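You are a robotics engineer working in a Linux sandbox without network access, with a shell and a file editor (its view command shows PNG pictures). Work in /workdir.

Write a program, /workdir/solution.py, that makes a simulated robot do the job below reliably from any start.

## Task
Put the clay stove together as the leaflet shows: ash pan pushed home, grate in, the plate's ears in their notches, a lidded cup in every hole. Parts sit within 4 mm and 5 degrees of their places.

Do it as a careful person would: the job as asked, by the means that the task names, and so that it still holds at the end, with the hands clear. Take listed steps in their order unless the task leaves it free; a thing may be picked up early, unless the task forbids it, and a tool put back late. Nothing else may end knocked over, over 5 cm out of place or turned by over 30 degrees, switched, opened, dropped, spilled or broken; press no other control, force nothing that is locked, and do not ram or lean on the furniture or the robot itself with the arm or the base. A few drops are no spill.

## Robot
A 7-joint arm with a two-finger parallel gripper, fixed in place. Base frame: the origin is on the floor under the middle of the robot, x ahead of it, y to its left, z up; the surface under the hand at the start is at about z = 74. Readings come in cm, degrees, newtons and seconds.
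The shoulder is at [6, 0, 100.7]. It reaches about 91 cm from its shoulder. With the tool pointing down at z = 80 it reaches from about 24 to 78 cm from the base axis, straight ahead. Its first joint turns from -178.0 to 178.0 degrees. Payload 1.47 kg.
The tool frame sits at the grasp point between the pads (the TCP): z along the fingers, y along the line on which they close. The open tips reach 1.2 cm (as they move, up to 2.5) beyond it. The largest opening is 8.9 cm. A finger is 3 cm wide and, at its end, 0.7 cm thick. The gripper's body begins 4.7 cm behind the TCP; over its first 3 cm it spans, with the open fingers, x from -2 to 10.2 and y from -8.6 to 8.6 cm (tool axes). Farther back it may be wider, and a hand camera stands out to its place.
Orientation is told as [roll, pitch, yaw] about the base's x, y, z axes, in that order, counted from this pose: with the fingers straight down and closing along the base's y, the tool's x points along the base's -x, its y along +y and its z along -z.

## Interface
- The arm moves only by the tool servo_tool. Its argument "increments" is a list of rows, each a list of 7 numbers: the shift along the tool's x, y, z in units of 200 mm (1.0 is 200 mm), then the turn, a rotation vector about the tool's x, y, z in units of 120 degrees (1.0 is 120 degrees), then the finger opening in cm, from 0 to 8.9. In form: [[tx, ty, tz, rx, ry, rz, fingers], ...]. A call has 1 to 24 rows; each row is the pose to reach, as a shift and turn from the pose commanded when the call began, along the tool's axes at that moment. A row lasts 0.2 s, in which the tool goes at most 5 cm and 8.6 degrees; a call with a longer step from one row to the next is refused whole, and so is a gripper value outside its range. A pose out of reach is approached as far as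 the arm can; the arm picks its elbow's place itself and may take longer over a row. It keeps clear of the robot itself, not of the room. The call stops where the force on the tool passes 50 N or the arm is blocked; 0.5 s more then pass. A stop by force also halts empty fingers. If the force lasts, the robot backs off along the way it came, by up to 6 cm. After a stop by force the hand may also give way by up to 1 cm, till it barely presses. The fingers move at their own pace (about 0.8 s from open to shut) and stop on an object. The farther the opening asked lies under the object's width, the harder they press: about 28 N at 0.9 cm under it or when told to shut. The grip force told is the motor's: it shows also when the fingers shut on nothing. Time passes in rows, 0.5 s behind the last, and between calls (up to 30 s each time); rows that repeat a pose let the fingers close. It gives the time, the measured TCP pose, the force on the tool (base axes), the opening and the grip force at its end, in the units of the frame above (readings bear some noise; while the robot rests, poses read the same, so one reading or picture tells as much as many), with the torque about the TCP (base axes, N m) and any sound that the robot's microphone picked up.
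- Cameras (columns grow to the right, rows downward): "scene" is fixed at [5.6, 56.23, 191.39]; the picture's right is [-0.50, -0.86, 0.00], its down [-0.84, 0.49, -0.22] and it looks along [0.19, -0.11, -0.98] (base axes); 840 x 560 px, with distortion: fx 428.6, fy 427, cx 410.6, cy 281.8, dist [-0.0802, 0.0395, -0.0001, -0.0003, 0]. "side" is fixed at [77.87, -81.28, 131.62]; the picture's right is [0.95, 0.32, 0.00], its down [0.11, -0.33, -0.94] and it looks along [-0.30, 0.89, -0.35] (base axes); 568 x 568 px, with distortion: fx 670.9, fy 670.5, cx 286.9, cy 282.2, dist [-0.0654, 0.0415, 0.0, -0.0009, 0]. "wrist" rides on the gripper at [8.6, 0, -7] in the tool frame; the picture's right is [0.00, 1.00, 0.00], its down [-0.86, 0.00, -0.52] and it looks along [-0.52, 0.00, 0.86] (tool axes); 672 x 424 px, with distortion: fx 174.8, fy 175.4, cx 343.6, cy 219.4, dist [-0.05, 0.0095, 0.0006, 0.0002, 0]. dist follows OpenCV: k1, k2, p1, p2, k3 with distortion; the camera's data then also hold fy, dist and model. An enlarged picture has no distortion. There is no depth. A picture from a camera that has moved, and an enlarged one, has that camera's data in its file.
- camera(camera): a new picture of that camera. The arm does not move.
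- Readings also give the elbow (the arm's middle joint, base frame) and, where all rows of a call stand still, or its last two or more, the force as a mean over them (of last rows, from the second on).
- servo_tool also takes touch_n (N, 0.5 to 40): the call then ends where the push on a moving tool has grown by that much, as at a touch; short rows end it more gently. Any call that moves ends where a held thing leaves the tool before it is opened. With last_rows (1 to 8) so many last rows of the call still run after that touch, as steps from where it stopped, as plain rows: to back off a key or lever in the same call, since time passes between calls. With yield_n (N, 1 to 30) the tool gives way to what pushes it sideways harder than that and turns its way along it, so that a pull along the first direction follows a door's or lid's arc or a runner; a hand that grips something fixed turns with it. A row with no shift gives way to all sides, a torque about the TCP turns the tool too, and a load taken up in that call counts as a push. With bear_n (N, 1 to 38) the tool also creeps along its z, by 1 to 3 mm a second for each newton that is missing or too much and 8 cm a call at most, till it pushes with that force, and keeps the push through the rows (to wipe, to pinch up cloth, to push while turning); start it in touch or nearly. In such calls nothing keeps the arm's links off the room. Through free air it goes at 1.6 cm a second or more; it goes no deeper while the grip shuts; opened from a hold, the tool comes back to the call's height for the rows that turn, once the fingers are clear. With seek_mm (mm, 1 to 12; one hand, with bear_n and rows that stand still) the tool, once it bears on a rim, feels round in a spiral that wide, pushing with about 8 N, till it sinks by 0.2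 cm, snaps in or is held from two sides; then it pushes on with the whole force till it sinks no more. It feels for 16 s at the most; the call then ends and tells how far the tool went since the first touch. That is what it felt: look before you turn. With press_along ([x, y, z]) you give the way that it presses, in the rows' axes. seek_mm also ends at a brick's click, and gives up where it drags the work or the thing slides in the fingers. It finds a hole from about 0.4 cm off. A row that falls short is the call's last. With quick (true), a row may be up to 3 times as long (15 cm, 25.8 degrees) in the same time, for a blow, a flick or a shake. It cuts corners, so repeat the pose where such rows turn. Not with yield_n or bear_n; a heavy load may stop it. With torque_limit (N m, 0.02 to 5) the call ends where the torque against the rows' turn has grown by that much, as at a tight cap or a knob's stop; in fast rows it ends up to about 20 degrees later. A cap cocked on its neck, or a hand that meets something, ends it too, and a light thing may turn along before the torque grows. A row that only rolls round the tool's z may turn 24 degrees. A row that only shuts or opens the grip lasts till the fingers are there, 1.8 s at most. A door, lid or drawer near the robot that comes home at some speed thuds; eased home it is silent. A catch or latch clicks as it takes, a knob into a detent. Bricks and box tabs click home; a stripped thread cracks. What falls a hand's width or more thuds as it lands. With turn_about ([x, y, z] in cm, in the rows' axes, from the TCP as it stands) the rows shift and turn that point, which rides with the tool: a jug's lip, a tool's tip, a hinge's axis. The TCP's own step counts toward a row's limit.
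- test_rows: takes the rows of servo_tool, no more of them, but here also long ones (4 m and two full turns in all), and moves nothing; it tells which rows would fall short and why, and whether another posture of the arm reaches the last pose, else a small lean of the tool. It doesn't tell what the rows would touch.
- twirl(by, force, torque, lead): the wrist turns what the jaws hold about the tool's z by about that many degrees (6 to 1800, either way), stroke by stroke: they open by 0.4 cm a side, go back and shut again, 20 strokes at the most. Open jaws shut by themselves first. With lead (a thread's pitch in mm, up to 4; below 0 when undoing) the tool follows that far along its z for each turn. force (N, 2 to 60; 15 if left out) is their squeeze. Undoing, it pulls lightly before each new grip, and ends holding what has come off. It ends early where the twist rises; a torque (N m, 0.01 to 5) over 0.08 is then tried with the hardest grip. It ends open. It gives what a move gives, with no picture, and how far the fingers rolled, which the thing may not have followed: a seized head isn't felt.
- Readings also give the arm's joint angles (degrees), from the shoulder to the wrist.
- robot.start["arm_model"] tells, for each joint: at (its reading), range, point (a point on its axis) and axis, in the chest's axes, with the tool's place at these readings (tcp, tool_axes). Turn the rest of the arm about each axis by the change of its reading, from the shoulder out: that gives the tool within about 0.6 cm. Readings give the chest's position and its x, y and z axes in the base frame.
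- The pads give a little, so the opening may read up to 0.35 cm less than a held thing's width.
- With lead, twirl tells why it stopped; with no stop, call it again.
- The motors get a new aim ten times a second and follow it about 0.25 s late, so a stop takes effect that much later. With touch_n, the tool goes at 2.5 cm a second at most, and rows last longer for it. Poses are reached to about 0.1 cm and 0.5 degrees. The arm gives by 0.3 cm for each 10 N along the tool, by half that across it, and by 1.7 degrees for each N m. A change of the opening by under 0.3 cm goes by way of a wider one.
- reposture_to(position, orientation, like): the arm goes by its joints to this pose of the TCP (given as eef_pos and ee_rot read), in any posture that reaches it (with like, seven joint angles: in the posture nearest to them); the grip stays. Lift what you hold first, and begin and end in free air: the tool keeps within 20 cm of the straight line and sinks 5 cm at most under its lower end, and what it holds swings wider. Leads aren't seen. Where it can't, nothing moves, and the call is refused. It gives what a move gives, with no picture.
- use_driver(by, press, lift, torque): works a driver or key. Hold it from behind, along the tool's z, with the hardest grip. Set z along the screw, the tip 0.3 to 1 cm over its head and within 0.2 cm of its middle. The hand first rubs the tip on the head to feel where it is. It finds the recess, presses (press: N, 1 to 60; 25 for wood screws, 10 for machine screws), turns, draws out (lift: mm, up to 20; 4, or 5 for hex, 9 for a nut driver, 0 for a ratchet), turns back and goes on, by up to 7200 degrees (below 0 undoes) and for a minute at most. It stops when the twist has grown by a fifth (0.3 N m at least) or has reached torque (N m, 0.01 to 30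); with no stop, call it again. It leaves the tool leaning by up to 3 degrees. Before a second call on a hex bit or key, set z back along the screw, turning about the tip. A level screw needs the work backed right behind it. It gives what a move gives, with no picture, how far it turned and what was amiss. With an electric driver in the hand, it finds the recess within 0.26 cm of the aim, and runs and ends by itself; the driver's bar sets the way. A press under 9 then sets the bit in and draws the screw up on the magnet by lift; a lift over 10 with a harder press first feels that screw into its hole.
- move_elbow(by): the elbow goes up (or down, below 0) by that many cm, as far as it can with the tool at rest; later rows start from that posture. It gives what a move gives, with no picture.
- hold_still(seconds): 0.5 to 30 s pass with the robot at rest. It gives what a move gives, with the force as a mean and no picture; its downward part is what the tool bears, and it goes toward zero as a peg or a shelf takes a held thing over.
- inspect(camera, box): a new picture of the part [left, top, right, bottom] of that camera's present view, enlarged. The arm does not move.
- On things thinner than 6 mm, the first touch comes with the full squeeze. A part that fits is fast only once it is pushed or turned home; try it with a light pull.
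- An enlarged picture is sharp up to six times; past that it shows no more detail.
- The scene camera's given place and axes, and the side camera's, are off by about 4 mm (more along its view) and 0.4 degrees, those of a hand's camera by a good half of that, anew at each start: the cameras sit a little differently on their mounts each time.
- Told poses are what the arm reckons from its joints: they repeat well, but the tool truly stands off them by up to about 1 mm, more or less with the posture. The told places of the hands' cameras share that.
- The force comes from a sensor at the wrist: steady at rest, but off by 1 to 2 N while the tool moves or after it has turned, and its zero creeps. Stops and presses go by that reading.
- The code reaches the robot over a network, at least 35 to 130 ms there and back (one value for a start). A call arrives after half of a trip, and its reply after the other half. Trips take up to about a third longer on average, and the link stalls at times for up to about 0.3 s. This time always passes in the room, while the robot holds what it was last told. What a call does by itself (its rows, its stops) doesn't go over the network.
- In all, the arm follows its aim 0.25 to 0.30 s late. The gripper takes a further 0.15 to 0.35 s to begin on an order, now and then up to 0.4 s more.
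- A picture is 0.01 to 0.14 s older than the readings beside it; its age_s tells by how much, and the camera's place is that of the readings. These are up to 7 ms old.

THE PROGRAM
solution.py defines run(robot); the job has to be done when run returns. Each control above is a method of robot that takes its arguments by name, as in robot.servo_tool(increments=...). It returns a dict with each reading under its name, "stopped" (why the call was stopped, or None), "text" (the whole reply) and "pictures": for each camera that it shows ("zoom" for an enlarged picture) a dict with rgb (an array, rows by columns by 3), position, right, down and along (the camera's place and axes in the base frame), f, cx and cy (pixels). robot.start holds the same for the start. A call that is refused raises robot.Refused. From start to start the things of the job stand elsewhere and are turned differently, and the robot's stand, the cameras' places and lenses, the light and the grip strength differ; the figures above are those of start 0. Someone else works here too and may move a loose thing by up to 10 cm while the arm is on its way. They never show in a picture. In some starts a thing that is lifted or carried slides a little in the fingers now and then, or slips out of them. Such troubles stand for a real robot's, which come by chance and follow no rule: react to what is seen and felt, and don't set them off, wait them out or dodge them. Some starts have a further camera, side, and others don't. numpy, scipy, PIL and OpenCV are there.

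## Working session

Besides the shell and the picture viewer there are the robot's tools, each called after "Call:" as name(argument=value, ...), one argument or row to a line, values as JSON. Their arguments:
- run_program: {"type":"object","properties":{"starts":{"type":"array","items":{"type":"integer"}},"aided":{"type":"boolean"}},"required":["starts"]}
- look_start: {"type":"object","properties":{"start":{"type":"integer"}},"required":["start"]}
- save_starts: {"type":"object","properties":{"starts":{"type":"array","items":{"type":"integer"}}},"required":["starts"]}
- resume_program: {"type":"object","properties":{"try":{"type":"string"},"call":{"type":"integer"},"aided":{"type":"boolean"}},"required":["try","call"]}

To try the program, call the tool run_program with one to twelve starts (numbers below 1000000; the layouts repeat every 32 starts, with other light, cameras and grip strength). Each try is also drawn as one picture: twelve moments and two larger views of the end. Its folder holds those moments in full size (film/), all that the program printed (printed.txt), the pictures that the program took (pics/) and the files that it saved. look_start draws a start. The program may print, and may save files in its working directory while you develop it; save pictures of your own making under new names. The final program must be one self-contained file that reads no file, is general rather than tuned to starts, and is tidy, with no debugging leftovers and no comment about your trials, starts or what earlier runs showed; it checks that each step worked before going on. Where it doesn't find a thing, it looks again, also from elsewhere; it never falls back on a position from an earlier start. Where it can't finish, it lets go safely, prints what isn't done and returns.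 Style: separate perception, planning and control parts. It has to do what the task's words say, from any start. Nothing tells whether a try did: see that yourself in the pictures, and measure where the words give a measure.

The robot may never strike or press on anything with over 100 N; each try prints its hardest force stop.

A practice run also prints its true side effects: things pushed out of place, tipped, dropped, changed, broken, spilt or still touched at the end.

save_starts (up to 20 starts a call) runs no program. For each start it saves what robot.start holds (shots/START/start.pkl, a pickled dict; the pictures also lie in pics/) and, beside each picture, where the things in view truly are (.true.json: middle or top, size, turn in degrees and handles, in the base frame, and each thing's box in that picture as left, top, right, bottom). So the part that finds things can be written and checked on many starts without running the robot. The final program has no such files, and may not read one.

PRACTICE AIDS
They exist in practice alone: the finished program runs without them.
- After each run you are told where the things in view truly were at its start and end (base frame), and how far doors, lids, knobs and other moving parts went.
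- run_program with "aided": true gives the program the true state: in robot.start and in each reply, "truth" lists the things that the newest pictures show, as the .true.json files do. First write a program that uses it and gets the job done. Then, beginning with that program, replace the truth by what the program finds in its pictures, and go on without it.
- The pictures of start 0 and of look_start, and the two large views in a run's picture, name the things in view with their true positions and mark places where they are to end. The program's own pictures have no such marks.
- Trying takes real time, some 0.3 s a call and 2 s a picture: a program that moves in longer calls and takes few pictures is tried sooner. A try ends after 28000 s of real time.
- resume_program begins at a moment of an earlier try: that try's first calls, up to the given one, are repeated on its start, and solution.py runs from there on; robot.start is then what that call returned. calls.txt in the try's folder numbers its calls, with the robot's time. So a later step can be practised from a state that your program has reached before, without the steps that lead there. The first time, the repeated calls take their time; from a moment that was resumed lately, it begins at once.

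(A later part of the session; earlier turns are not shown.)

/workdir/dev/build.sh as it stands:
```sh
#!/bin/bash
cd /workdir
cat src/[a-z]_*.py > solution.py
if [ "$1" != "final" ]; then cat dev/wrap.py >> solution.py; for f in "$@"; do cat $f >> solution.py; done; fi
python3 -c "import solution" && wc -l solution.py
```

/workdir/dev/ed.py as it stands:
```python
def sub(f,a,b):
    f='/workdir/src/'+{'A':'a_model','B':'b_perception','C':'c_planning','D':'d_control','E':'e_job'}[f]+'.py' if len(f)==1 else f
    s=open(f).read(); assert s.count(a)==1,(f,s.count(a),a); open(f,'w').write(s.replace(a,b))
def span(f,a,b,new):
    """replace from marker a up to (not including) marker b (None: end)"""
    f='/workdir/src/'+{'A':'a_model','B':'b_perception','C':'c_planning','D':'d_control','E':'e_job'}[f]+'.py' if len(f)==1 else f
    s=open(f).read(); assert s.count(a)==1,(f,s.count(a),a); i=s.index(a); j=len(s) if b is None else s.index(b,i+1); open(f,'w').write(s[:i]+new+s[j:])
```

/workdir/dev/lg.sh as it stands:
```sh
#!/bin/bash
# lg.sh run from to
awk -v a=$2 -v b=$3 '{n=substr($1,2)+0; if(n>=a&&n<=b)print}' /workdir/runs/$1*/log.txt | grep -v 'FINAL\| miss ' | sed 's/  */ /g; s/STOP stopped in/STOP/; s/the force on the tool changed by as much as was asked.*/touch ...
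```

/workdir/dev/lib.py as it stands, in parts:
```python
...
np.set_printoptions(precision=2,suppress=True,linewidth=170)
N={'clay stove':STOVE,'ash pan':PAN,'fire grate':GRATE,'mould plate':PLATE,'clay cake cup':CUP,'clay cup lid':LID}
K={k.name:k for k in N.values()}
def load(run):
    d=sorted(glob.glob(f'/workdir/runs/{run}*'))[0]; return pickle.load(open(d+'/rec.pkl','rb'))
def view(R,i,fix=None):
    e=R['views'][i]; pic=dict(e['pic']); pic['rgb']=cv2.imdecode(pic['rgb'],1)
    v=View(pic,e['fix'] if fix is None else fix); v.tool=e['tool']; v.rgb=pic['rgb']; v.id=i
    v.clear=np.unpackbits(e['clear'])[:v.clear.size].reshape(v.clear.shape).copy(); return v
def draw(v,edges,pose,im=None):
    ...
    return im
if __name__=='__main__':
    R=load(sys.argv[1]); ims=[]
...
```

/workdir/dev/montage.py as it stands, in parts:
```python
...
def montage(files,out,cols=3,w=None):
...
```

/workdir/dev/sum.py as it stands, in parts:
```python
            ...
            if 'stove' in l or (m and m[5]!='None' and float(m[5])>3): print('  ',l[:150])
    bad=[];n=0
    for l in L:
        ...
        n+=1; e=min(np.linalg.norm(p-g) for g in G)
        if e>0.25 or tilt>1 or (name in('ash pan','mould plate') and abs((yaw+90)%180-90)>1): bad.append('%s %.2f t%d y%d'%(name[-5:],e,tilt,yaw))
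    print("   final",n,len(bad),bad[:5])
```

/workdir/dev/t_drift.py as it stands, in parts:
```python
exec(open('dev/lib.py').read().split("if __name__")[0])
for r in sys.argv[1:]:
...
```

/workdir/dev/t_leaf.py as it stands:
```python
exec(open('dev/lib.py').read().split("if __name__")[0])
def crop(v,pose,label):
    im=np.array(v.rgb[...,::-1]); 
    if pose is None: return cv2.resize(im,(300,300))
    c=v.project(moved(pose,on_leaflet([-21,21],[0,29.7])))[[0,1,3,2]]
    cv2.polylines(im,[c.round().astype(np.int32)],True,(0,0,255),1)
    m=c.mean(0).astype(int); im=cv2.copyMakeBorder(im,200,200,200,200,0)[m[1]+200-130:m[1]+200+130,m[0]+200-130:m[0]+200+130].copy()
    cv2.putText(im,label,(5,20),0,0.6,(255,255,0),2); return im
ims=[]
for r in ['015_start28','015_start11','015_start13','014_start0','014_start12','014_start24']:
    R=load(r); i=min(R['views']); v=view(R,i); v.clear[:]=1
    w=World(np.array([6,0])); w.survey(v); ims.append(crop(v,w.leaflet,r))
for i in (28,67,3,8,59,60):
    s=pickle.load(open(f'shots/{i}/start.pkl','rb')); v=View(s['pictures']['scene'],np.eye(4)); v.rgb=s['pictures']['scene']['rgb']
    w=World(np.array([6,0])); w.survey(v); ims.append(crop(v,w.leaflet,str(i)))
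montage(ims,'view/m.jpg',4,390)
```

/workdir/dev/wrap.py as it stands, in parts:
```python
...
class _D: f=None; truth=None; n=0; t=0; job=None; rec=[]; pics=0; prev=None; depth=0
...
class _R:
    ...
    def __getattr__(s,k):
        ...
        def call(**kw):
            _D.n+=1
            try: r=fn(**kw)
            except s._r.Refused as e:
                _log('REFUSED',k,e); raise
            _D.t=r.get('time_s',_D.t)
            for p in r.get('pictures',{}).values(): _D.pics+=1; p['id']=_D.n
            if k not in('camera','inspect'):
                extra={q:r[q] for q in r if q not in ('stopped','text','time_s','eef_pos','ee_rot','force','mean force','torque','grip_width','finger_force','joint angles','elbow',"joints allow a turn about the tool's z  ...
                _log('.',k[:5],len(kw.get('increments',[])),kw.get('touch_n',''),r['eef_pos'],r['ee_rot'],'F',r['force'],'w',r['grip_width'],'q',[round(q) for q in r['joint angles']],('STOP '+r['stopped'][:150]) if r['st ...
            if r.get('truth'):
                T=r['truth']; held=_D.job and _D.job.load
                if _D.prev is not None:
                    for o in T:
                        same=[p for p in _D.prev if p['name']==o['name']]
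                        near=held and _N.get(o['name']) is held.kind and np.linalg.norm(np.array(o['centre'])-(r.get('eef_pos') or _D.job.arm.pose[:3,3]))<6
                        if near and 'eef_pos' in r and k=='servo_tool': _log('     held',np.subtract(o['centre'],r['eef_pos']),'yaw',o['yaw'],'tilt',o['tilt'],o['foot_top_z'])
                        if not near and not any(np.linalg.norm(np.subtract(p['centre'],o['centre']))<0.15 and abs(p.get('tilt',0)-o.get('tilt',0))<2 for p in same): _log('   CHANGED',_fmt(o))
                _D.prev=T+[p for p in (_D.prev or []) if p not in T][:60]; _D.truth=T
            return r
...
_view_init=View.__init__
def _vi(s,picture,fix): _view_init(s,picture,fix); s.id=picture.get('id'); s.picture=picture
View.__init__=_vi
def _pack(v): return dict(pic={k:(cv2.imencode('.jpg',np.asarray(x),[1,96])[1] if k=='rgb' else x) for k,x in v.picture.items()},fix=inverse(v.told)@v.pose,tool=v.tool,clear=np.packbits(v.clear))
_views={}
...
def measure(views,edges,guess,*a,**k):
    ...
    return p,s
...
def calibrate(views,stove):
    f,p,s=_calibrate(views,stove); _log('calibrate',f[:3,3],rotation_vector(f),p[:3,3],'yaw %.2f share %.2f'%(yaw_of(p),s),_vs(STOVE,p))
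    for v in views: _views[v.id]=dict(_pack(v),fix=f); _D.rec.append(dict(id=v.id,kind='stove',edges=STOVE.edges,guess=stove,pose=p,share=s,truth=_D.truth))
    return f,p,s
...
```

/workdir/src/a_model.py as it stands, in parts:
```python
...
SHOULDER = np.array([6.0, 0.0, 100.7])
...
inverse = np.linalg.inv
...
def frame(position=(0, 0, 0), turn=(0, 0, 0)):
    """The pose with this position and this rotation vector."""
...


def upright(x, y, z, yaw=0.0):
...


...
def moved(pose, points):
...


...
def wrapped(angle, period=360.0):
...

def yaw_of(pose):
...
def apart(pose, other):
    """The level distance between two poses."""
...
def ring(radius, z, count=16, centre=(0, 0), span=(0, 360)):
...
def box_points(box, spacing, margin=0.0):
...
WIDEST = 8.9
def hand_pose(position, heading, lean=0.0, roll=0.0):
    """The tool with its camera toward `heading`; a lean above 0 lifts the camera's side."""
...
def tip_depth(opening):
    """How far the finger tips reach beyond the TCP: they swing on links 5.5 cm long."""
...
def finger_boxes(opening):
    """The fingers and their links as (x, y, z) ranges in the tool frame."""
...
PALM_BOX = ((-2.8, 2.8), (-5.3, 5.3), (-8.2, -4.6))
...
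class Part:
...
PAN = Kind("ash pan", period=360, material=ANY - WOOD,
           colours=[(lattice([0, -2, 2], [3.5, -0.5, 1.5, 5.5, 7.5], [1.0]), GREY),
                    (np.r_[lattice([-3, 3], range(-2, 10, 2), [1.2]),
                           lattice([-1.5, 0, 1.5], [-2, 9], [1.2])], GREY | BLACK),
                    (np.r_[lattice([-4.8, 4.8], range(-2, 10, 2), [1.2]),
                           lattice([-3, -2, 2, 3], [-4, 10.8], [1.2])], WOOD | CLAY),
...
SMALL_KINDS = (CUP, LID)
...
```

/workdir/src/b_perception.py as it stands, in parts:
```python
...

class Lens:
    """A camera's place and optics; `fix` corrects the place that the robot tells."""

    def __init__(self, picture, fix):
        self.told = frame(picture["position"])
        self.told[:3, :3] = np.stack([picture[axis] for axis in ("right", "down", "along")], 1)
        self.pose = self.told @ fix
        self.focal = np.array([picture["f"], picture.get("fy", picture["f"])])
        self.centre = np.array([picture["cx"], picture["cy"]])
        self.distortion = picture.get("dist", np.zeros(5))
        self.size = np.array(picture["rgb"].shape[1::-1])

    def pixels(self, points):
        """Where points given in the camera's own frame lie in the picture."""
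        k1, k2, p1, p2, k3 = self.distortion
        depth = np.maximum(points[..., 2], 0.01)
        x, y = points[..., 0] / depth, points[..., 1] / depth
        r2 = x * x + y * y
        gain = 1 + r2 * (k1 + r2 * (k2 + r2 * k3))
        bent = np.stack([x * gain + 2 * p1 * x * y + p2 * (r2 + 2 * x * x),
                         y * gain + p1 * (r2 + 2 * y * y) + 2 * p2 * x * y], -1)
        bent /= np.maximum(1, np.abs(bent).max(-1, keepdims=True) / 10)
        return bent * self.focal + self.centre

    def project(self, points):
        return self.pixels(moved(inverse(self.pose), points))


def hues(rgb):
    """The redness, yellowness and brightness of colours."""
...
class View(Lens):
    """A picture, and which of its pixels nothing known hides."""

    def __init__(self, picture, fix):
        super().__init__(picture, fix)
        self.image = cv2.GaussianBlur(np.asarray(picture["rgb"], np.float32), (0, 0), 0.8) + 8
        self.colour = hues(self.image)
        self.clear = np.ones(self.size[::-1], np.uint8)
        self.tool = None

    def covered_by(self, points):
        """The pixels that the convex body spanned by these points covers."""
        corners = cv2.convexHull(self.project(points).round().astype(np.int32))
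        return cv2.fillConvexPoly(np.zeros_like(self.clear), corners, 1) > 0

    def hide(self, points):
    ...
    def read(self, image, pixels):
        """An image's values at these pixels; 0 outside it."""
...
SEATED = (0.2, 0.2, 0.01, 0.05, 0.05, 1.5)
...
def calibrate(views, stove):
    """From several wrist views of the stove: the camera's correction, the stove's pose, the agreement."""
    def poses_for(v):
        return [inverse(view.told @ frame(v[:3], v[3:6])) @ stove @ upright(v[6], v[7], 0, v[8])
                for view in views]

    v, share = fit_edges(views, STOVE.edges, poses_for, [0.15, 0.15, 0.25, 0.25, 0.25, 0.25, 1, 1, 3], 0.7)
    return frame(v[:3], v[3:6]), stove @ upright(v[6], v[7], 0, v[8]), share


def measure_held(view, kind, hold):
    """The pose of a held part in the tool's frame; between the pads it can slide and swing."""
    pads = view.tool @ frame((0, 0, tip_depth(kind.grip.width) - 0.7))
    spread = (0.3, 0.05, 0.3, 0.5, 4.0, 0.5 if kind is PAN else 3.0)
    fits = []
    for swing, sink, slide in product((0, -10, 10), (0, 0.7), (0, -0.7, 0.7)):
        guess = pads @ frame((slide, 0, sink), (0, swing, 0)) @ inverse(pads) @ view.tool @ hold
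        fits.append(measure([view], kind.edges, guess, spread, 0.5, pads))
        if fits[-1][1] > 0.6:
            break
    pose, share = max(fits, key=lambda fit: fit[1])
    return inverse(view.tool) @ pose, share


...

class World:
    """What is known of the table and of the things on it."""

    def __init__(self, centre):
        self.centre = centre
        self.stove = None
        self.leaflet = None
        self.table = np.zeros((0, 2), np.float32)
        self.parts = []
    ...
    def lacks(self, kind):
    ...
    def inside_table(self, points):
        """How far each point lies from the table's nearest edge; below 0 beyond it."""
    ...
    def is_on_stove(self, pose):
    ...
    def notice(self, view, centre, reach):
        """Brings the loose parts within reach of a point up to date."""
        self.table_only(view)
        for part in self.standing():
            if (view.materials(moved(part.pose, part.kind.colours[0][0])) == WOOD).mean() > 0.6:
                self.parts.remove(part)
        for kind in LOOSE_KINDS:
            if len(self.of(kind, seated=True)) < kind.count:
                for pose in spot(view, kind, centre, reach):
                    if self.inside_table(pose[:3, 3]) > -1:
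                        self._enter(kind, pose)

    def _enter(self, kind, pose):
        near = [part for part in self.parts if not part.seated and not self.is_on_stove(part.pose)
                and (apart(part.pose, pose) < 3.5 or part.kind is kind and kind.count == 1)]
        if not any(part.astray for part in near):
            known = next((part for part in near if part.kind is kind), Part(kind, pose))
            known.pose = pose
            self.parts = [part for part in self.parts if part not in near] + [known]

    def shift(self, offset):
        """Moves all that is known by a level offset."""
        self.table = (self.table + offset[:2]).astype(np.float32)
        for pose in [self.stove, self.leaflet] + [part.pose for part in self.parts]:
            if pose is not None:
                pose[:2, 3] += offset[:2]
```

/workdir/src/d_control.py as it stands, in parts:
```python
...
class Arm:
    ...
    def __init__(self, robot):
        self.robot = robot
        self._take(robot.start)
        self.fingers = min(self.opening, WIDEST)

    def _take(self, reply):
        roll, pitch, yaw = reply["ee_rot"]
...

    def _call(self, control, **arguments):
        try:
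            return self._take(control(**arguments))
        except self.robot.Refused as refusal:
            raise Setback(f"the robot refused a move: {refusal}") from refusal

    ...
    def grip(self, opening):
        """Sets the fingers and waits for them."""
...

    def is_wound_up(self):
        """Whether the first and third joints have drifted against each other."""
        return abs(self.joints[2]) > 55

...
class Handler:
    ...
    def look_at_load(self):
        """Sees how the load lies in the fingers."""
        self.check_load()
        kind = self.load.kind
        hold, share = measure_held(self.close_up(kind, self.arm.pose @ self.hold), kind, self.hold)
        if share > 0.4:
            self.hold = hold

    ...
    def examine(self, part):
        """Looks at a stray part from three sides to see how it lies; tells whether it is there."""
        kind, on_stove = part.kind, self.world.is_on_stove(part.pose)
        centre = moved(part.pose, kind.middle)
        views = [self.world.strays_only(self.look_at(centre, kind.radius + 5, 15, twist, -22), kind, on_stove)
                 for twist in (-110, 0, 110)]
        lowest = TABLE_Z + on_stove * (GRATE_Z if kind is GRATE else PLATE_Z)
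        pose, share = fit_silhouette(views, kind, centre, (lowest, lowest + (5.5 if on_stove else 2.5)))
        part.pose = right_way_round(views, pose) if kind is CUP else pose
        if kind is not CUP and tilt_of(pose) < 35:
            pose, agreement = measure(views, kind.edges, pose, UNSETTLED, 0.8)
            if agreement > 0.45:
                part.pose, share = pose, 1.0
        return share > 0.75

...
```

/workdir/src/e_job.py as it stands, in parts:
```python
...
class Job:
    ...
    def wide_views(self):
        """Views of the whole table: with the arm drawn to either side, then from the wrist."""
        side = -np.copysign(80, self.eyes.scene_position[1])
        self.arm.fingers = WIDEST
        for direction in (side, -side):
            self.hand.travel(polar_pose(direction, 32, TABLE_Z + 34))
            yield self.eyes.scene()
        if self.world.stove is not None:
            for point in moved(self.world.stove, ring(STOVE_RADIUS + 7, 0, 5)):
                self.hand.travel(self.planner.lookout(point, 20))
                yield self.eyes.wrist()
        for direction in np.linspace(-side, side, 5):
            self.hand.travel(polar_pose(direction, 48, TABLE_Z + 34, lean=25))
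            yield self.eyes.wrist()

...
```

```bash
cd /workdir; cat > dev/t_plate.py <<'E'
exec(open('dev/lib.py').read().split("if __name__")[0])
for r in sys.argv[1:]:
    R=load(r); st=[e for e in R['rec'] if e['kind']=='stove' and e['edges'] is not None and 'args' not in e][0]; S=[o for o in st['truth'] if o['name']=='clay stove'][0]; c=np.array(S['centre'][:2])
    print(r,'stove err',st['pose'][:2,3]-c, round(wrapped(yaw_of(st['pose'])-S['yaw']),1)); last=None; out=[]
    for e in R['rec']:
        if e['kind']=='mould plate' and e['pose'][2,3]>80:
            t=[o for o in e['truth'] if o['name']=='mould plate'][0]
            out.append('z%.0f m%s%+.1f t%s'%(e['pose'][2,3],e['pose'][:2,3]-st['pose'][:2,3],wrapped(yaw_of(e['pose'])-yaw_of(st['pose']),180),t['centre'][:2]-c))
    print('   ',' | '.join(out).replace('  ',' '))
E
python3 dev/t_plate.py 019_start2 019_start3 019_start4 019_start6; dev/lg.sh 019_start2 62 80 120 | grep -A22 "> insert" | sed 's/q \[.*\]//' | head -24; grep "world pic" runs/019_start7/log.txt | head -8 | sed 's/ \(cup\|lid\)([^)]*)//g'
```

```text
019_start2 stove err [ 0.   -0.11] 0.1
    z87 m[-0.01 -0.11]-0.2 t[ 0. -0.1] | z84 m[ 0.15 -0.07]-0.4 t[ 0.1 -0.1] | z84 m[ 0.15 -0.13]-0.4 t[ 0.1 -0.1] | z84 m[ 0.19 -0.1 ]-0.4 t[ 0.1 -0.1] | z84 m[ 0.14 -0.14]-0.5 t[ 0.1 -0.1] | z84 m[ 0.15 -0.05]-0.3 t[ 0.1 -0.1] | z84 m[ 0.15 -0.11]-0.5 t[ 0.1 -0.1] | z84 m[ 0.15 -0.14]+0.1 t[ 0.1 -0.1]
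019_start3 stove err [-0.04  0.02] -0.7
    z87 m[0.08 0. ]+0.0 t[0. 0.] | z84 m[0.02 0.14]+0.1 t[0. 0.1] | z84 m[0.09 0.19]+0.1 t[0. 0.1] | z84 m[0.05 0.12]+0.1 t[0. 0.1] | z84 m[0.12 0.16]-0.3 t[0. 0.1] | z84 m[-0.02 0.09]+0.2 t[0. 0.1] | z84 m[0.12 0.14]-0.5 t[0. 0.2] | z84 m[0.07 0.19]+0.1 t[0. 0.2]
019_start4 stove err [-0.15 -0.09] 0.0
    z87 m[-0.11 -0.01]+0.4 t[-0.1 0. ] | z84 m[0.05 0.04]-0.1 t[0.1 0. ] | z84 m[0.05 0.06]-0.1 t[0.1 0. ] | z84 m[ 0.04 -0.06]+0.0 t[0. 0.] | z84 m[ 0.03 -0.01]-0.1 t[0. 0.] | z84 m[-0.03 0.02]+0.2 t[0. 0.] | z84 m[ 0.05 -0.16]+0.4 t[ 0. -0.2] | z84 m[ 0.01 -0.16]+0.9 t[ 0. -0.2]
019_start6 stove err [-0.04 -0.13] 0.5
    z87 m[ 0.05 -0.1 ]+0.1 t[-0.1 -0.1] | z84 m[ 0.11 -0.16]-0.1 t[ 0. -0.2] | z84 m[ 0.1 -0.2]+0.2 t[ 0. -0.2] | z84 m[ 0.07 -0.15]-0.0 t[ 0. -0.2] | z84 m[ 0.1 -0.15]-0.1 t[ 0. -0.2] | z84 m[ 0.07 -0.09]+0.2 t[ 0. -0.2] | z84 m[ 0.09 -0.16]-0.1 t[ 0. -0.2] | z84 m[ 0.1 -0.16]-0.1 t[ 0. -0.2] | z84 m[ 0.05 -0.18]-0.0 t[ 0. -0.2]
[62 123] > insert
[63 127] . servo 15 [50.02,19.86,89.56] [0.1,0.1,-149.7] F [0.0,-0.1,-1.8] w 1.76  
[63 127] held [ 0.08 0.04 -2.26] yaw -109.0 tilt 0 [85.6,89.0]
[64 127] measure pic 64 grate [50.05 19.76 85.63] yaw -29.9 tilt 0.0 share 0.98 moved [0.04 0.12 0.02] err [-0.05 -0.15 
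[65 128] . servo 3 [49.88,19.79,89.41] [0.0,0.1,-149.6] F [-0.2,0.4,-1.5] w 1.76  
[65 128] held [ 0.12 0.11 -2.31] yaw -109.0 tilt 0 [85.4,88.8]
[66 131] . servo 13 4 [50.01,19.84,84.23] [0.3,-0.2,-149.7] F [0.0,0.0,-2.6] w 1.76  
[66 131] held [ 0.09 0.06 -2.23] yaw -109.0 tilt 0 [80.2,83.7]
[67 134] . servo 14 8 [50.03,19.82,82.99] [0.2,-0.2,-149.7] F [-0.3,0.2,-1.6] w 1.76  STOP row
[67 134] held [ 0.07 0.08 -2.29] yaw -109.0 tilt 0 [79.0,82.4]
[68 136] . servo 1 [49.98,19.78,82.98] [0.3,-0.3,-149.7] F [0.1,-0.2,0.2] w 4.54  
[69 138] . servo 6 [50.0,19.77,90.4] [0.3,-0.2,-149.7] F [0.2,-0.1,0.3] w 4.54  
[70 138] measure pic 70 grate [50.02 19.7 79.01] yaw -30.0 tilt 0.2 share 0.99 moved [-0.03 -0.21 -0.04] err [ 0.01 -0.1
[70 138] > fit_plate
[70 138] > seat mould plate
[70 138] > pick mould plate[61.59 52.43 74. ]
[71 142] . servo 14 [61.09,52.3,90.81] [0.3,29.8,-160.4] F [0.5,-0.6,0.3] w 5.0  
[72 142] world pic 72 cup(46.0,-25.9) cup(49.5,-11.5) cup(58.5,-29.1) cup(60.2,-15.2) cup(62.0,-3.1) cup(40.7,-10.4) lid
[73 142] measure pic 73 mould plate [61.76 52.44 74.01] yaw 34.1 tilt 0.0 share 0.89 moved [-0.18 -0. 0.01] err [ 0.06 -
[74 144] . servo 7 [61.3,52.25,82.16] [0.1,30.1,-161.0] F [0.5,-0.3,0.0] w 5.0  
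[75 144] measure pic 75 mould plate [61.77 52.46 74.01] yaw 34.1 tilt 0.0 share 0.86 moved [0.01 0.02 0.01] err [ 0.07 -
[76 146] . servo 3 [61.3,52.28,81.97] [0.1,30.1,-161.0] F [0.5,-0.3,0.2] w 5.0  
[77 148] . servo 9 6 [61.25,52.33,78.6] [-0.2,30.0,-160.8] F [0.3,-0.1,-0.4] w 5.0  
--
[5 10]    world pic 5 h pan(3.0,72.8) grate(12.6,47.8) plate(30.7,78.2)
[5 10]   world pic 5 h pan(3.0,72.8) grate(12.6,47.8) plate(30.7,78.2) leaflet [70.98 48.24] -42
[16 39]     world pic 16 h pan(2.9,72.9) plate(30.7,78.3) grate(12.3,48.1)
[19 42]   world pic 19 h pan(2.9,72.9) plate(30.7,78.3) grate(12.4,48.2)
[23 49]     world pic 23 plate(30.7,78.3) h pan(28.4,27.0) grate(13.0,47.6)
[36 70]     world pic 36 plate(30.7,78.3) h pan(28.4,27.0) grate(12.3,48.3)
[49 93]     world pic 49 plate(30.7,78.3) h pan(28.4,27.0) grate(12.3,48.3)
[51 93]     world pic 51 plate(30.7,78.3) h pan(28.4,27.0) grate(12.3,48.3)
```

```bash
cd /workdir; cat > dev/t_lid.py <<'E'
exec(open('dev/lib.py').read().split("if __name__")[0])
import re
for r in sys.argv[1:]:
    R=load(r); L=open(glob.glob(f'runs/{r}')[0]+'/log.txt').read().split('\n'); P={};H={}
    for l in L:
        m=re.match(r'\[(\d+) \d+\] +\. servo.*?(\[.*?\]) (\[.*?\])',l)
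        if m: P[int(m[1])]=np.array(eval(m[2]))
        m=re.match(r'\[(\d+) \d+\] +held \[(.*?)\]',l)
        if m: H[int(m[1])]=np.array(m[2].split(),float)+P[int(m[1])]
    def tr(e,name,p): return np.array(min((o['centre'] for o in e['truth'] if o['name']==name),key=lambda q:np.linalg.norm(q-p)))
    out=[]
    for k,e in enumerate(R['rec']):
        if e['kind']=='cup' and e.get('args') and e['args'][0]==SEATED:
            h=R['rec'][k-1]; n=R['rec'][k+1]; i=e['id']; tool=R['views'][h['id']]['tool']
            hp=moved(h['pose'],(0,0,1)); cp=moved(e['pose'],(0,0,2)); ht=tr(h,'clay cup lid',hp); ct=tr(e,'clay cake cup',cp); ft=tr(n,'clay cup lid',cp)
            hold=inverse(tool)@h['pose']; rel=upright(*e['pose'][:2,3],85.68,yaw_of(h['pose']))@inverse(hold)
            out.append([*(hp-ht)[:2],*(cp-ct)[:2],*(P[i+2]-rel[:3,3])[:2],*(P[i+3]-rel[:3,3])[:2],*(P[i+4]-rel[:3,3])[:2],*(H[i+2]-ct)[:2],*(H[i+3]-ct)[:2],*(ft-ct)[:2]])
    o=np.array(out).mean(0).reshape(-1,2); print(r,'yaw %d'%yaw_of(tool),*['%s %s'%x for x in zip('held cup tcp1.3 tcp0 tcpopen lid1.3 lid0 final'.split(),o)])
E
python3 dev/t_lid.py 019_start1 019_start2 019_start3 019_start4 019_start6 | sed 's/  */ /g'
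```

```text
019_start1 yaw 60 held [-0.06 -0.04] cup [-0.09 -0.07] tcp1.3 [-0.01 -0.03] tcp0 [0.03 0.06] tcpopen [-0.02 0.01] lid1.3 [-0.08 -0.12] lid0 [-0.05 -0.03] final [-0.08 -0.07]
019_start2 yaw 26 held [-0.01 -0.14] cup [ 0. -0.18] tcp1.3 [-0. -0.02] tcp0 [0.04 0.03] tcpopen [-0.03 -0.03] lid1.3 [ 0. -0.25] lid0 [ 0.03 -0.18] final [-0.02 -0.2 ]
019_start3 yaw 67 held [0.01 0.02] cup [ 0. -0.03] tcp1.3 [ 0.02 -0. ] tcp0 [0.04 0.07] tcpopen [0.03 0.01] lid1.3 [-0.07 0.03] lid0 [-0.02 0.15] final [-0.05 0.08]
019_start4 yaw 59 held [-0.18 -0.04] cup [-0.2 -0.09] tcp1.3 [-0.01 -0.02] tcp0 [0.03 0.04] tcpopen [ 0.01 -0.01] lid1.3 [-0.13 -0.18] lid0 [-0.12 -0.1 ] final [-0.1 -0.13]
019_start6 yaw 61 held [ 0.04 -0.03] cup [ 0.03 -0.07] tcp1.3 [-0.01 -0.01] tcp0 [0.03 0.07] tcpopen [0.01 0.01] lid1.3 [ 0.05 -0.15] lid0 [ 0.1 -0.08] final [ 0.05 -0.1 ]
```

```bash
cd /workdir; cat > /tmp/l.py <<'E'
exec(open('dev/lib.py').read().split("if __name__")[0])
import re
r='019_start2'; R=load(r); P={}
for l in open(f'runs/{r}/log.txt'):
    m=re.match(r'\[(\d+) \d+\] +\. servo.*?(\[.*?\]) (\[.*?\])',l)
    if m: P[int(m[1])]=np.array(eval(m[2]))
T={int(l.split()[0]):float(l.split()[1]) for l in open(f'runs/{r}/calls.txt') if l[0].isdigit()}
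for k,e in enumerate(R['rec']):
    if e['kind']=='cup' and e.get('args') and e['args'][0]==SEATED:
        i=e['id']; V=R['views']; print(i,P[i-2],[(round(T[j]-T[i-2],1),V[j]['pic'].get('age_s'),V[j]['tool'][:3,3]-P[i-2]) for j in (i-1,i)],P[i+1]-P[i-2])
R=load('019_start7'); v=view(R,23); im=draw(v,None,None); cv2.circle(im,tuple(v.project(np.array([28.4,27,74.])).astype(int)),8,(0,0,255),2); montage([im],'view/m.jpg',1,600)
E
python3 /tmp/l.py | sed 's/array//g'
```

```text
214 [56.99 19.54 93.67] [(0.1, 0.052, ([-0.04, -0.19, -0.01])), (0.2, 0.035, ([-0.04, -0.2 ,  0.  ]))] [ 0.02 -0.07 -0.03]
231 [53.7  25.58 93.6 ] [(0.1, 0.05, ([ 0.04, -0.18,  0.05])), (0.2, 0.046, ([ 0.04, -0.17,  0.05]))] [-0.15 -0.15  0.11]
248 [53.68 13.77 93.84] [(0.1, 0.043, ([-0.01, -0.22, -0.  ])), (0.2, 0.05, ([-0.02, -0.23,  0.01]))] [-0.02 -0.13  0.04]
265 [46.8  25.6  93.86] [(0.1, 0.054, ([ 0.  , -0.18,  0.09])), (0.2, 0.04, ([ 0.01, -0.18,  0.07]))] [ 0.04 -0.13 -0.02]
282 [46.73 13.88 93.58] [(0.1, 0.045, ([ 0.04, -0.2 ,  0.01])), (0.2, 0.031, ([ 0.04, -0.22,  0.02]))] [ 0.01 -0.2   0.09]
300 [43.46 19.69 93.57] [(0.1, 0.053, ([ 0.  , -0.21,  0.01])), (0.2, 0.039, ([-0.  , -0.21,  0.01]))] [-0.09 -0.09 -0.01]
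```

View /workdir/view/m.jpg

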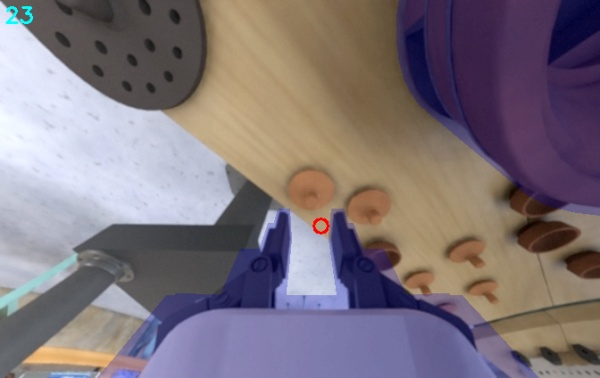

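```bash
cd /workdir; cat > /tmp/l.py <<'E'
exec(open('dev/lib.py').read().split("if __name__")[0])
import re
np.set_printoptions(precision=3)
for r in ('019_start1','019_start2','019_start3','019_start4'):
    R=load(r); P={}
    for l in open(f'runs/{r}/log.txt'):
        m=re.match(r'\[(\d+) \d+\] +\. servo.*?(\[.*?\]) (\[.*?\])',l)
        if m: a=eval(m[3]); P[int(m[1])]=hand_pose(eval(m[2]),a[2]-180,a[1],a[0])
    D=[]
    for i,e in R['views'].items():
        if e['tool'] is not None and (i-1 in P or i-2 in P):
            p=e['pic']; D.append((P.get(i-1,P.get(i-2)),np.array(p['position']),np.stack([p[a] for a in ('right','down','along')],1)))
    A=np.vstack([np.c_[T[:3,:3],np.eye(3)] for T,_,_ in D]); b=np.concatenate([p-T[:3,3] for T,p,_ in D]); x=np.linalg.lstsq(A,b,rcond=None)[0]
    M=D[0][0][:3,:3].T@D[0][2]; b2=np.concatenate([Rotation.from_matrix(C@(T[:3,:3]@M).T).as_rotvec(degrees=True) for T,_,C in D]); y=np.linalg.lstsq(A,b2,rcond=None)[0]
    print(r,'pos tool/base',x,'rms %.3f max %.3f'%((A@x-b).std(),abs(A@x-b).max()),'rot',y,'rms %.3f'%(A@y-b2).std())
print({k:v for k,v in p.items() if k!='rgb'})
E
python3 /tmp/l.py | sed 's/array//g'
```

```text
019_start1 pos tool/base [ 8.562 -0.004 -7.057 -0.044 -0.035  0.014] rms 0.022 max 0.084 rot [-0.069 -0.063 -0.031  0.084  0.024 -0.031] rms 0.033
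019_start2 pos tool/base [ 8.563  0.002 -7.038 -0.003 -0.083  0.047] rms 0.025 max 0.101 rot [ 0.031  0.021  0.167 -0.043  0.023  0.1  ] rms 0.040
019_start3 pos tool/base [ 8.568 -0.001 -7.067  0.011  0.06   0.004] rms 0.021 max 0.077 rot [ 0.016  0.111  0.021 -0.082  0.044  0.068] rms 0.037
019_start4 pos tool/base [ 8.563 -0.002 -7.043 -0.085 -0.019  0.044] rms 0.021 max 0.085 rot [-0.038 -0.04   0.102  0.03  -0.034  0.063] rms 0.033
{'position': ([ 24.88,  51.39, 105.69]), 'right': ([0.632, 0.775, 0.001]), 'down': ([ 0.661, -0.54 ,  0.521]), 'along': ([ 0.404, -0.329, -0.853]), 'f': 280.1, 'cx': 338.9, 'cy': 319.3, 'age_s': 0.101, 'id': 315}
```

```bash
cd /workdir; cat > /tmp/e.py <<'E'
exec(open('/workdir/dev/ed.py').read())
span('B','class Lens:','        self.focal =','''def told_place(picture):
    """The pose of a picture's camera, as the robot tells it."""
    pose = frame(picture["position"])
    pose[:3, :3] = np.stack([picture[axis] for axis in ("right", "down", "along")], 1)
    return pose


class Lens:
    """A camera's optics."""

    def __init__(self, picture):
''')
sub('B','''
    def project(self, points):
        return self.pixels(moved(inverse(self.pose), points))
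''','')
span('B','    """A picture, and which of its pixels','    def covered_by','''    """A picture, its camera's pose, and which of its pixels nothing known hides."""

    def __init__(self, picture, pose):
        super().__init__(picture)
        self.pose = pose
        self.image = cv2.GaussianBlur(np.asarray(picture["rgb"], np.float32), (0, 0), 0.8) + 8
        self.colour = hues(self.image)
        self.clear = np.ones(self.size[::-1], np.uint8)

    def project(self, points):
        return self.pixels(moved(inverse(self.pose), points))

''')
sub('B','view.told @ frame(v[:3], v[3:6])','view.pose @ frame(v[:3], v[3:6])')
sub('B','[0.15, 0.15, 0.25, 0.25,','[0.2, 0.2, 0.25, 0.25,')
span('B','def measure_held(','class World:','''def measure_held(view, kind, tool, hold):
    """The pose of a held part in the tool's frame; between the pads it can slide and swing."""
    pads = tool @ frame((0, 0, tip_depth(kind.grip.width) - 0.7))
    spread = (0.3, 0.05, 0.3, 0.5, 4.0, 0.5 if kind is PAN else 3.0)
    fits = []
    for swing, sink, slide in product((0, -10, 10), (0, 0.7), (0, -0.7, 0.7)):
        guess = pads @ frame((slide, 0, sink), (0, swing, 0)) @ inverse(pads) @ tool @ hold
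        fits.append(measure([view], kind.edges, guess, spread, 0.5, pads))
        if fits[-1][1] > 0.6:
            break
    pose, share = max(fits, key=lambda fit: fit[1])
    return inverse(tool) @ pose, share


class Eyes:
    """Takes pictures with the scene camera and the wrist camera."""

    def __init__(self, robot, arm):
        self.robot, self.arm = robot, arm
        wrist = self._picture("wrist")
        self.wrist_lens = Lens(wrist)
        self.mount = inverse(arm.pose) @ told_place(wrist)
        self.scene_place = told_place(self._picture("scene"))

    def correct(self, mount_error, scene_offset):
        """Takes in how far off the wrist camera is mounted, and how far off the scene camera sees things."""
        self.mount = self.mount @ mount_error
        self.scene_place = frame(scene_offset) @ self.scene_place

    def _picture(self, camera):
        return self.robot.camera(camera=camera)["pictures"][camera]

    def _without_hand(self, picture):
        view = View(picture, self.arm.pose @ self.mount)
        for box in finger_boxes(self.arm.opening) + [PALM_BOX]:
            view.hide(moved(self.arm.pose, box_points(box, 3.0, margin=0.08)))
        return view

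    def scene(self):
        view = View(self._picture("scene"), self.scene_place)
        joints = [SHOULDER - [0, 0, 20], SHOULDER, self.arm.elbow, *moved(self.arm.pose, [(0, 0, -25), (2, 0, -5)])]
        for ends in zip(joints, joints[1:]):
            view.hide(np.vstack([end + ring(11, z) for end in ends for z in (-7, 7)]))
        return view

    def wrist(self):
        self.arm.settle()
        return self._without_hand(self._picture("wrist"))

    def close_up(self, points):
        """An enlarged wrist picture that takes in these points."""
        self.arm.settle()
        lens = self.wrist_lens
        pixels = lens.pixels(moved(inverse(self.arm.pose @ self.mount), points))
        low = np.clip(pixels.min(0) - 12, 0, lens.size - 60)
        high = np.clip(pixels.max(0) + 12, low + 59, lens.size - 1)
        reply = self.robot.inspect(camera="wrist", box=[int(v) for v in (*low, *high)])
        return self._without_hand(reply["pictures"]["zoom"])


''')
sub('B','self.inside_table(pose[:3, 3]) > -1:','self.inside_table(moved(pose, kind.middle)) > -1:')
span('B','    def _enter(self','    def shift(self','''    def _enter(self, kind, pose):
        """Notes a part that is seen to stand at a pose, in place of what was thought to be there."""
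        near = [part for part in self.parts if not part.seated and not self.is_on_stove(part.pose)
                and apart(part.pose, pose) < (14 if part.kind is kind and kind.count == 1 else 3.5)]
        known = next((part for part in near if part.kind is kind), None)
        if any(part.astray for part in near) or not (known or kind in SMALL_KINDS or self.lacks(kind)):
            return
        known = known or Part(kind, pose)
        known.pose = pose
        self.parts = [part for part in self.parts if part not in near] + [known]

''')
sub('D','kind, self.hold)\n        if share > 0.4','kind, self.arm.pose, self.hold)\n        if share > 0.4')
sub('D','''        hold, share = measure_held(self.close_up(kind, self.arm.pose @ self.hold), kind,''','''        view = self.close_up(kind, self.arm.pose @ self.hold)
        hold, share = measure_held(view, kind,''')
sub('D','''        self.fingers = min(self.opening, WIDEST)
''','''        self.fingers = min(self.opening, WIDEST)
        self.settled = True
''')
sub('D','''    def _call(self, control, **arguments):
''','''    def _call(self, control, **arguments):
        self.settled = False
''')
sub('D','''    def is_wound_up(self):''','''    def settle(self):
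        """Waits till the hand has stopped swaying."""
        if not self.settled:
            self._call(self.robot.hold_still, seconds=0.5)
            self.settled = True

    def is_wound_up(self):''')
sub('D','        return share > 0.75','        return share > 0.75 and self.world.inside_table(moved(part.pose, kind.middle)) > -1')
sub('E','self.eyes.scene_position[1]','self.eyes.scene_place[1, 3]')
W='/workdir/dev/wrap.py'
sub(W,"fix=inverse(v.told)@v.pose,tool=v.tool,","fix=inverse(told_place(v.picture))@v.pose,tool=v.tool,")
sub(W,"s.picture=picture","s.picture=picture; s.tool=_D.job.arm.pose")
sub(W,"dict(_pack(v),fix=f)","dict(_pack(v),fix=inverse(told_place(v.picture))@v.pose@f)")
sub(W,"if k not in('camera','inspect'):","if k not in('camera','inspect','hold_still'):")
sub('/workdir/dev/lib.py',"View(pic,e['fix'] if fix is None else fix)","View(pic,told_place(pic)@e['fix'])")
E
python3 /tmp/e.py; sed -i "s/View(s\['pictures'\]\['scene'\],np.eye(4))/View(s['pictures']['scene'],told_place(s['pictures']['scene']))/g" dev/t_survey.py dev/t_leaf.py; dev/build.sh; python3 - <<'E'
s=open('/workdir/dev/sum.py').read()
s=s.replace("bad=[];n=0","bad=[];n=0;worst={}").replace("        if e>0.25 or","        worst[name[-5:]]=max(worst.get(name[-5:],0),round(float(e),2))\n        if e>0.4 or").replace("bad[:5])","bad[:3],list(worst.values()))")
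open('/workdir/dev/sum.py','w').write(s)
E
```

```text
1850 solution.py
```

Call:
run_program(
  starts=[7,2,4],
  aided=true,
)

```text
start 7: the program ran to its end; ended at 681 s after 430 calls; force stops 0; side effects: none; picture: runs/020_start7/film.png
truly, at the start (base frame, cm): clay stove middle [42.4, 49.5, 79.3], turned -45.0 degrees; ash pan middle [3.1, 72.9, 75.6], turned -128.0 degrees; fire grate middle [12.4, 48.0, 75.7], turned 47.0 degrees; mould plate middle [30.7, 78.3, 76.2], turned 40.0 degrees; clay cake cup middle [61.9, 39.5, 75.2], turned -85.0 degrees; clay cup lid middle [34.2, 30.7, 75.7], turned -42.0 degrees; clay cake cup middle [72.2, 34.4, 75.2], turned -39.0 degrees; clay cup lid middle [52.1, 21.9, 75.7], turned -52.0 degrees; clay cake cup middle [60.7, 26.0, 75.2], turned -176.0 degrees; clay cup lid middle [62.2, 10.3, 75.7], turned -155.0 degrees; clay cake cup middle [54.5, 32.9, 75.2], turned 86.0 degrees; clay cup lid middle [22.7, 39.9, 75.7], turned 79.0 degrees; clay cake cup middle [73.9, 19.6, 75.2], turned -42.0 degrees; clay cup lid middle [47.5, 13.9, 75.7], turned -103.0 degrees; clay cake cup middle [37.6, 22.2, 75.2], turned 65.0 degrees; clay cup lid middle [58.7, 1.2, 75.7], turned -31.0 degrees
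truly, at the end (base frame, cm): clay stove middle [42.4, 49.5, 79.3], turned -45.0 degrees; ash pan middle [38.5, 45.7, 76.2], turned -45.0 degrees; fire grate middle [42.4, 49.5, 80.7], turned 17.0 degrees; mould plate middle [42.5, 49.5, 85.9], turned -45.0 degrees; clay cake cup middle [40.7, 56.1, 85.1], turned 5.0 degrees; clay cup lid middle [47.3, 54.4, 87.4], turned -8.0 degrees; clay cake cup middle [44.3, 43.0, 85.1], turned -10.0 degrees; clay cup lid middle [48.9, 47.7, 87.4], turned -33.0 degrees; clay cake cup middle [36.0, 51.4, 85.1], turned -156.0 degrees; clay cup lid middle [44.3, 43.0, 87.4], turned -113.0 degrees; clay cake cup middle [47.3, 54.3, 85.1], turned 71.0 degrees; clay cup lid middle [40.7, 56.1, 87.4], turned 66.0 degrees; clay cake cup middle [37.7, 44.7, 85.1], turned 78.0 degrees; clay cup lid middle [36.0, 51.4, 87.4], turned -51.0 degrees; clay cake cup middle [49.0, 47.8, 85.1], turned 125.0 degrees; clay cup lid middle [37.7, 44.7, 87.4], turned 30.0 degrees
mould plate: the mould plate does not stand as expected
The stove is put together.

start 2: the program ran to its end; ended at 584 s after 379 calls; force stops 0; side effects: none; picture: runs/020_start2/film.png
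truly, at the start (base frame, cm): clay stove middle [50.0, 20.0, 79.3], turned -90.0 degrees; ash pan middle [32.9, 62.3, 75.6], turned -37.0 degrees; fire grate middle [33.2, 42.0, 75.7], turned -79.0 degrees; mould plate middle [61.7, 52.5, 76.2], turned -146.0 degrees; clay cake cup middle [61.6, -3.1, 75.2], turned -172.0 degrees; clay cup lid middle [30.7, 27.5, 75.7], turned -5.0 degrees; clay cake cup middle [59.8, -15.2, 75.2], turned 60.0 degrees; clay cup lid middle [32.0, 4.9, 75.7], turned 70.0 degrees; clay cake cup middle [58.0, -29.0, 75.2], turned 152.0 degrees; clay cup lid middle [36.8, -29.4, 75.7], turned 118.0 degrees; clay cake cup middle [49.2, -11.4, 75.2], turned 139.0 degrees; clay cup lid middle [31.9, -19.0, 75.7], turned -30.0 degrees; clay cake cup middle [40.4, -10.3, 75.2], turned -104.0 degrees; clay cup lid middle [31.2, -4.9, 75.7], turned -98.0 degrees; clay cake cup middle [45.6, -25.8, 75.2], turned -20.0 degrees; clay cup lid middle [41.8, 3.4, 75.7], turned -1.0 degrees
truly, at the end (base frame, cm): clay stove middle [50.0, 20.0, 79.3], turned -90.0 degrees; ash pan middle [44.5, 19.9, 76.2], turned -90.0 degrees; fire grate middle [50.1, 20.1, 80.7], turned -107.0 degrees; mould plate middle [49.9, 20.0, 85.9], turned -90.0 degrees; clay cake cup middle [56.7, 20.0, 85.1], turned -146.0 degrees; clay cup lid middle [53.4, 26.1, 87.4], turned -14.0 degrees; clay cake cup middle [46.6, 25.9, 85.1], turned 73.0 degrees; clay cup lid middle [53.3, 14.1, 87.4], turned 73.0 degrees; clay cake cup middle [43.1, 20.1, 85.1], turned -98.0 degrees; clay cup lid middle [43.0, 20.0, 87.4], turned -168.0 degrees; clay cake cup middle [53.4, 26.0, 85.1], turned -119.0 degrees; clay cup lid middle [46.6, 14.2, 87.4], turned 28.0 degrees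; clay cake cup middle [53.3, 14.1, 85.1], turned -23.0 degrees; clay cup lid middle [46.5, 25.9, 87.4], turned -55.0 degrees; clay cake cup middle [46.6, 14.2, 85.1], turned 37.0 degrees; clay cup lid middle [56.8, 20.0, 87.4], turned 106.0 degrees
The stove is put together.

start 4: the program ran to its end; ended at 672 s after 427 calls; force stops 0; side effects: none; picture: runs/020_start4/film.png
truly, at the start (base frame, cm): clay stove middle [31.8, 46.0, 79.3], turned -45.0 degrees; ash pan middle [-5.5, 64.7, 75.6], turned -139.0 degrees; fire grate middle [8.6, 49.0, 75.7], turned -69.0 degrees; mould plate middle [16.8, 75.1, 76.2], turned 139.0 degrees; clay cake cup middle [63.0, 24.0, 75.2], turned -69.0 degrees; clay cup lid middle [32.8, 13.4, 75.7], turned -63.0 degrees; clay cake cup middle [57.6, 33.2, 75.2], turned -121.0 degrees; clay cup lid middle [61.6, 2.5, 75.7], turned -66.0 degrees; clay cake cup middle [47.9, 35.5, 75.2], turned 62.0 degrees; clay cup lid middle [30.1, 24.2, 75.7], turned 143.0 degrees; clay cake cup middle [39.9, 19.4, 75.2], turned 49.0 degrees; clay cup lid middle [14.9, 35.5, 75.7], turned 22.0 degrees; clay cake cup middle [53.6, 20.5, 75.2], turned -34.0 degrees; clay cup lid middle [48.5, 9.7, 75.7], turned -138.0 degrees; clay cake cup middle [58.7, 11.6, 75.2], turned -133.0 degrees; clay cup lid middle [50.9, 0.4, 75.7], turned -39.0 degrees
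truly, at the end (base frame, cm): clay stove middle [31.8, 46.0, 79.3], turned -45.0 degrees; ash pan middle [27.9, 42.1, 76.2], turned -45.0 degrees; fire grate middle [31.8, 46.0, 80.7], turned -102.0 degrees; mould plate middle [31.9, 46.2, 85.9], turned 135.0 degrees; clay cake cup middle [33.7, 39.6, 85.1], turned -41.0 degrees; clay cup lid middle [38.6, 44.4, 87.4], turned -33.0 degrees; clay cake cup middle [38.5, 44.4, 85.1], turned -61.0 degrees; clay cup lid middle [27.2, 41.5, 87.4], turned -9.0 degrees; clay cake cup middle [30.2, 52.7, 85.1], turned 160.0 degrees; clay cup lid middle [36.7, 50.9, 87.4], turned 153.0 degrees; clay cake cup middle [36.7, 50.9, 85.1], turned 79.0 degrees; clay cup lid middle [30.2, 52.7, 87.4], turned -1.0 degrees; clay cake cup middle [25.3, 48.0, 85.1], turned -9.0 degrees; clay cup lid middle [25.3, 48.1, 87.4], turned -79.0 degrees; clay cake cup middle [27.2, 41.5, 85.1], turned -30.0 degrees; clay cup lid middle [33.6, 39.6, 87.4], turned 20.0 degrees
cups: the cup does not sit properly
The stove is put together.
```

```bash
cd /workdir; python3 dev/sum.py 020; python3 dev/t_plate.py 020_start2 020_start4 020_start7
```

```text
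== 020_start2 ['[379 584]  END real 502 cpu 24 pics 102']
   final 15 0 [] [0.1, 0.14, 0.1, 0.14, 0.21]
== 020_start4 ['[427 672]  END real 582 cpu 28 pics 113']
   [128 222] SETBACK the cup does not sit properly
   [144 246] SILHOUETTE pic 138 141 144 cup [36.66 50.93 84.09] tilt 2 share 0.98 cpu 2 err [-0.09 -0.08 -0.02] dyaw 0.0 true tilt 4
   final 15 0 [] [0.02, 0, 0.22, 0.38, 0.38]
== 020_start7 ['[430 681]  END real 563 cpu 30 pics 117']
   [122 215] SETBACK the mould plate does not stand as expected
   [138 242] SILHOUETTE pic 132 135 138 mould plate [34.7 71.82 74.02] tilt 0 share 0.79 cpu 3 err [-0. 0.32 0.02] dyaw -0.6 true tilt 0
   final 15 0 [] [0.09, 0, 0.1, 0.22, 0.22]
020_start2 stove err [ 0.01 -0.01] 0.1
    z87 m[-0.07 -0.11]+0.0 t[-0.1 -0.1] | z84 m[-0.06 -0.02]-0.0 t[-0.1 0. ] | z84 m[-0.08 -0.08]+0.1 t[-0.1 0. ] | z84 m[-0. -0.]-0.1 t[-0.1 0. ] | z84 m[-0.03 -0.04]-0.2 t[-0.1 0. ] | z84 m[-0.04 -0.01]+0.1 t[-0.1 0. ] | z84 m[-0.06 -0.05]-0.3 t[-0.1 0. ] | z84 m[-0.04 -0. ]-0.1 t[-0.1 0. ]
020_start4 stove err [-0.08 -0.09] 0.2
    z87 m[-0.22 -0.1 ]-0.3 t[-0.2 -0.1] | z84 m[0.  0.11]-0.3 t[0. 0.1] | z84 m[0.06 0.15]-0.4 t[0. 0.1] | z84 m[0.09 0.12]-0.2 t[0. 0.1] | z84 m[0.06 0.18]-0.3 t[0. 0.1] | z84 m[0.06 0.18]-0.4 t[0. 0.1] | z84 m[0.05 0.17]-0.1 t[0. 0.1] | z84 m[0.05 0.13]-0.4 t[0. 0.1] | z84 m[0.01 0.18]-0.0 t[0. 0.1]
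020_start7 stove err [ 0.02 -0.03] -0.1
    z87 m[-0.01 0.06]+0.4 t[0. 0.1] | z84 m[0.01 0.01]-0.1 t[0.1 0. ] | z84 m[ 0.08 -0.04]-0.2 t[0.1 0. ] | z84 m[ 0.07 -0.05]-0.1 t[0.1 0. ] | z84 m[ 0.11 -0.02]-0.4 t[0.1 0. ] | z84 m[ 0.03 -0. ]+0.0 t[0.1 0. ] | z84 m[ 0.08 -0.04]-0.3 t[0.1 0. ] | z84 m[ 0.07 -0.04]-0.0 t[0.1 0. ]
```

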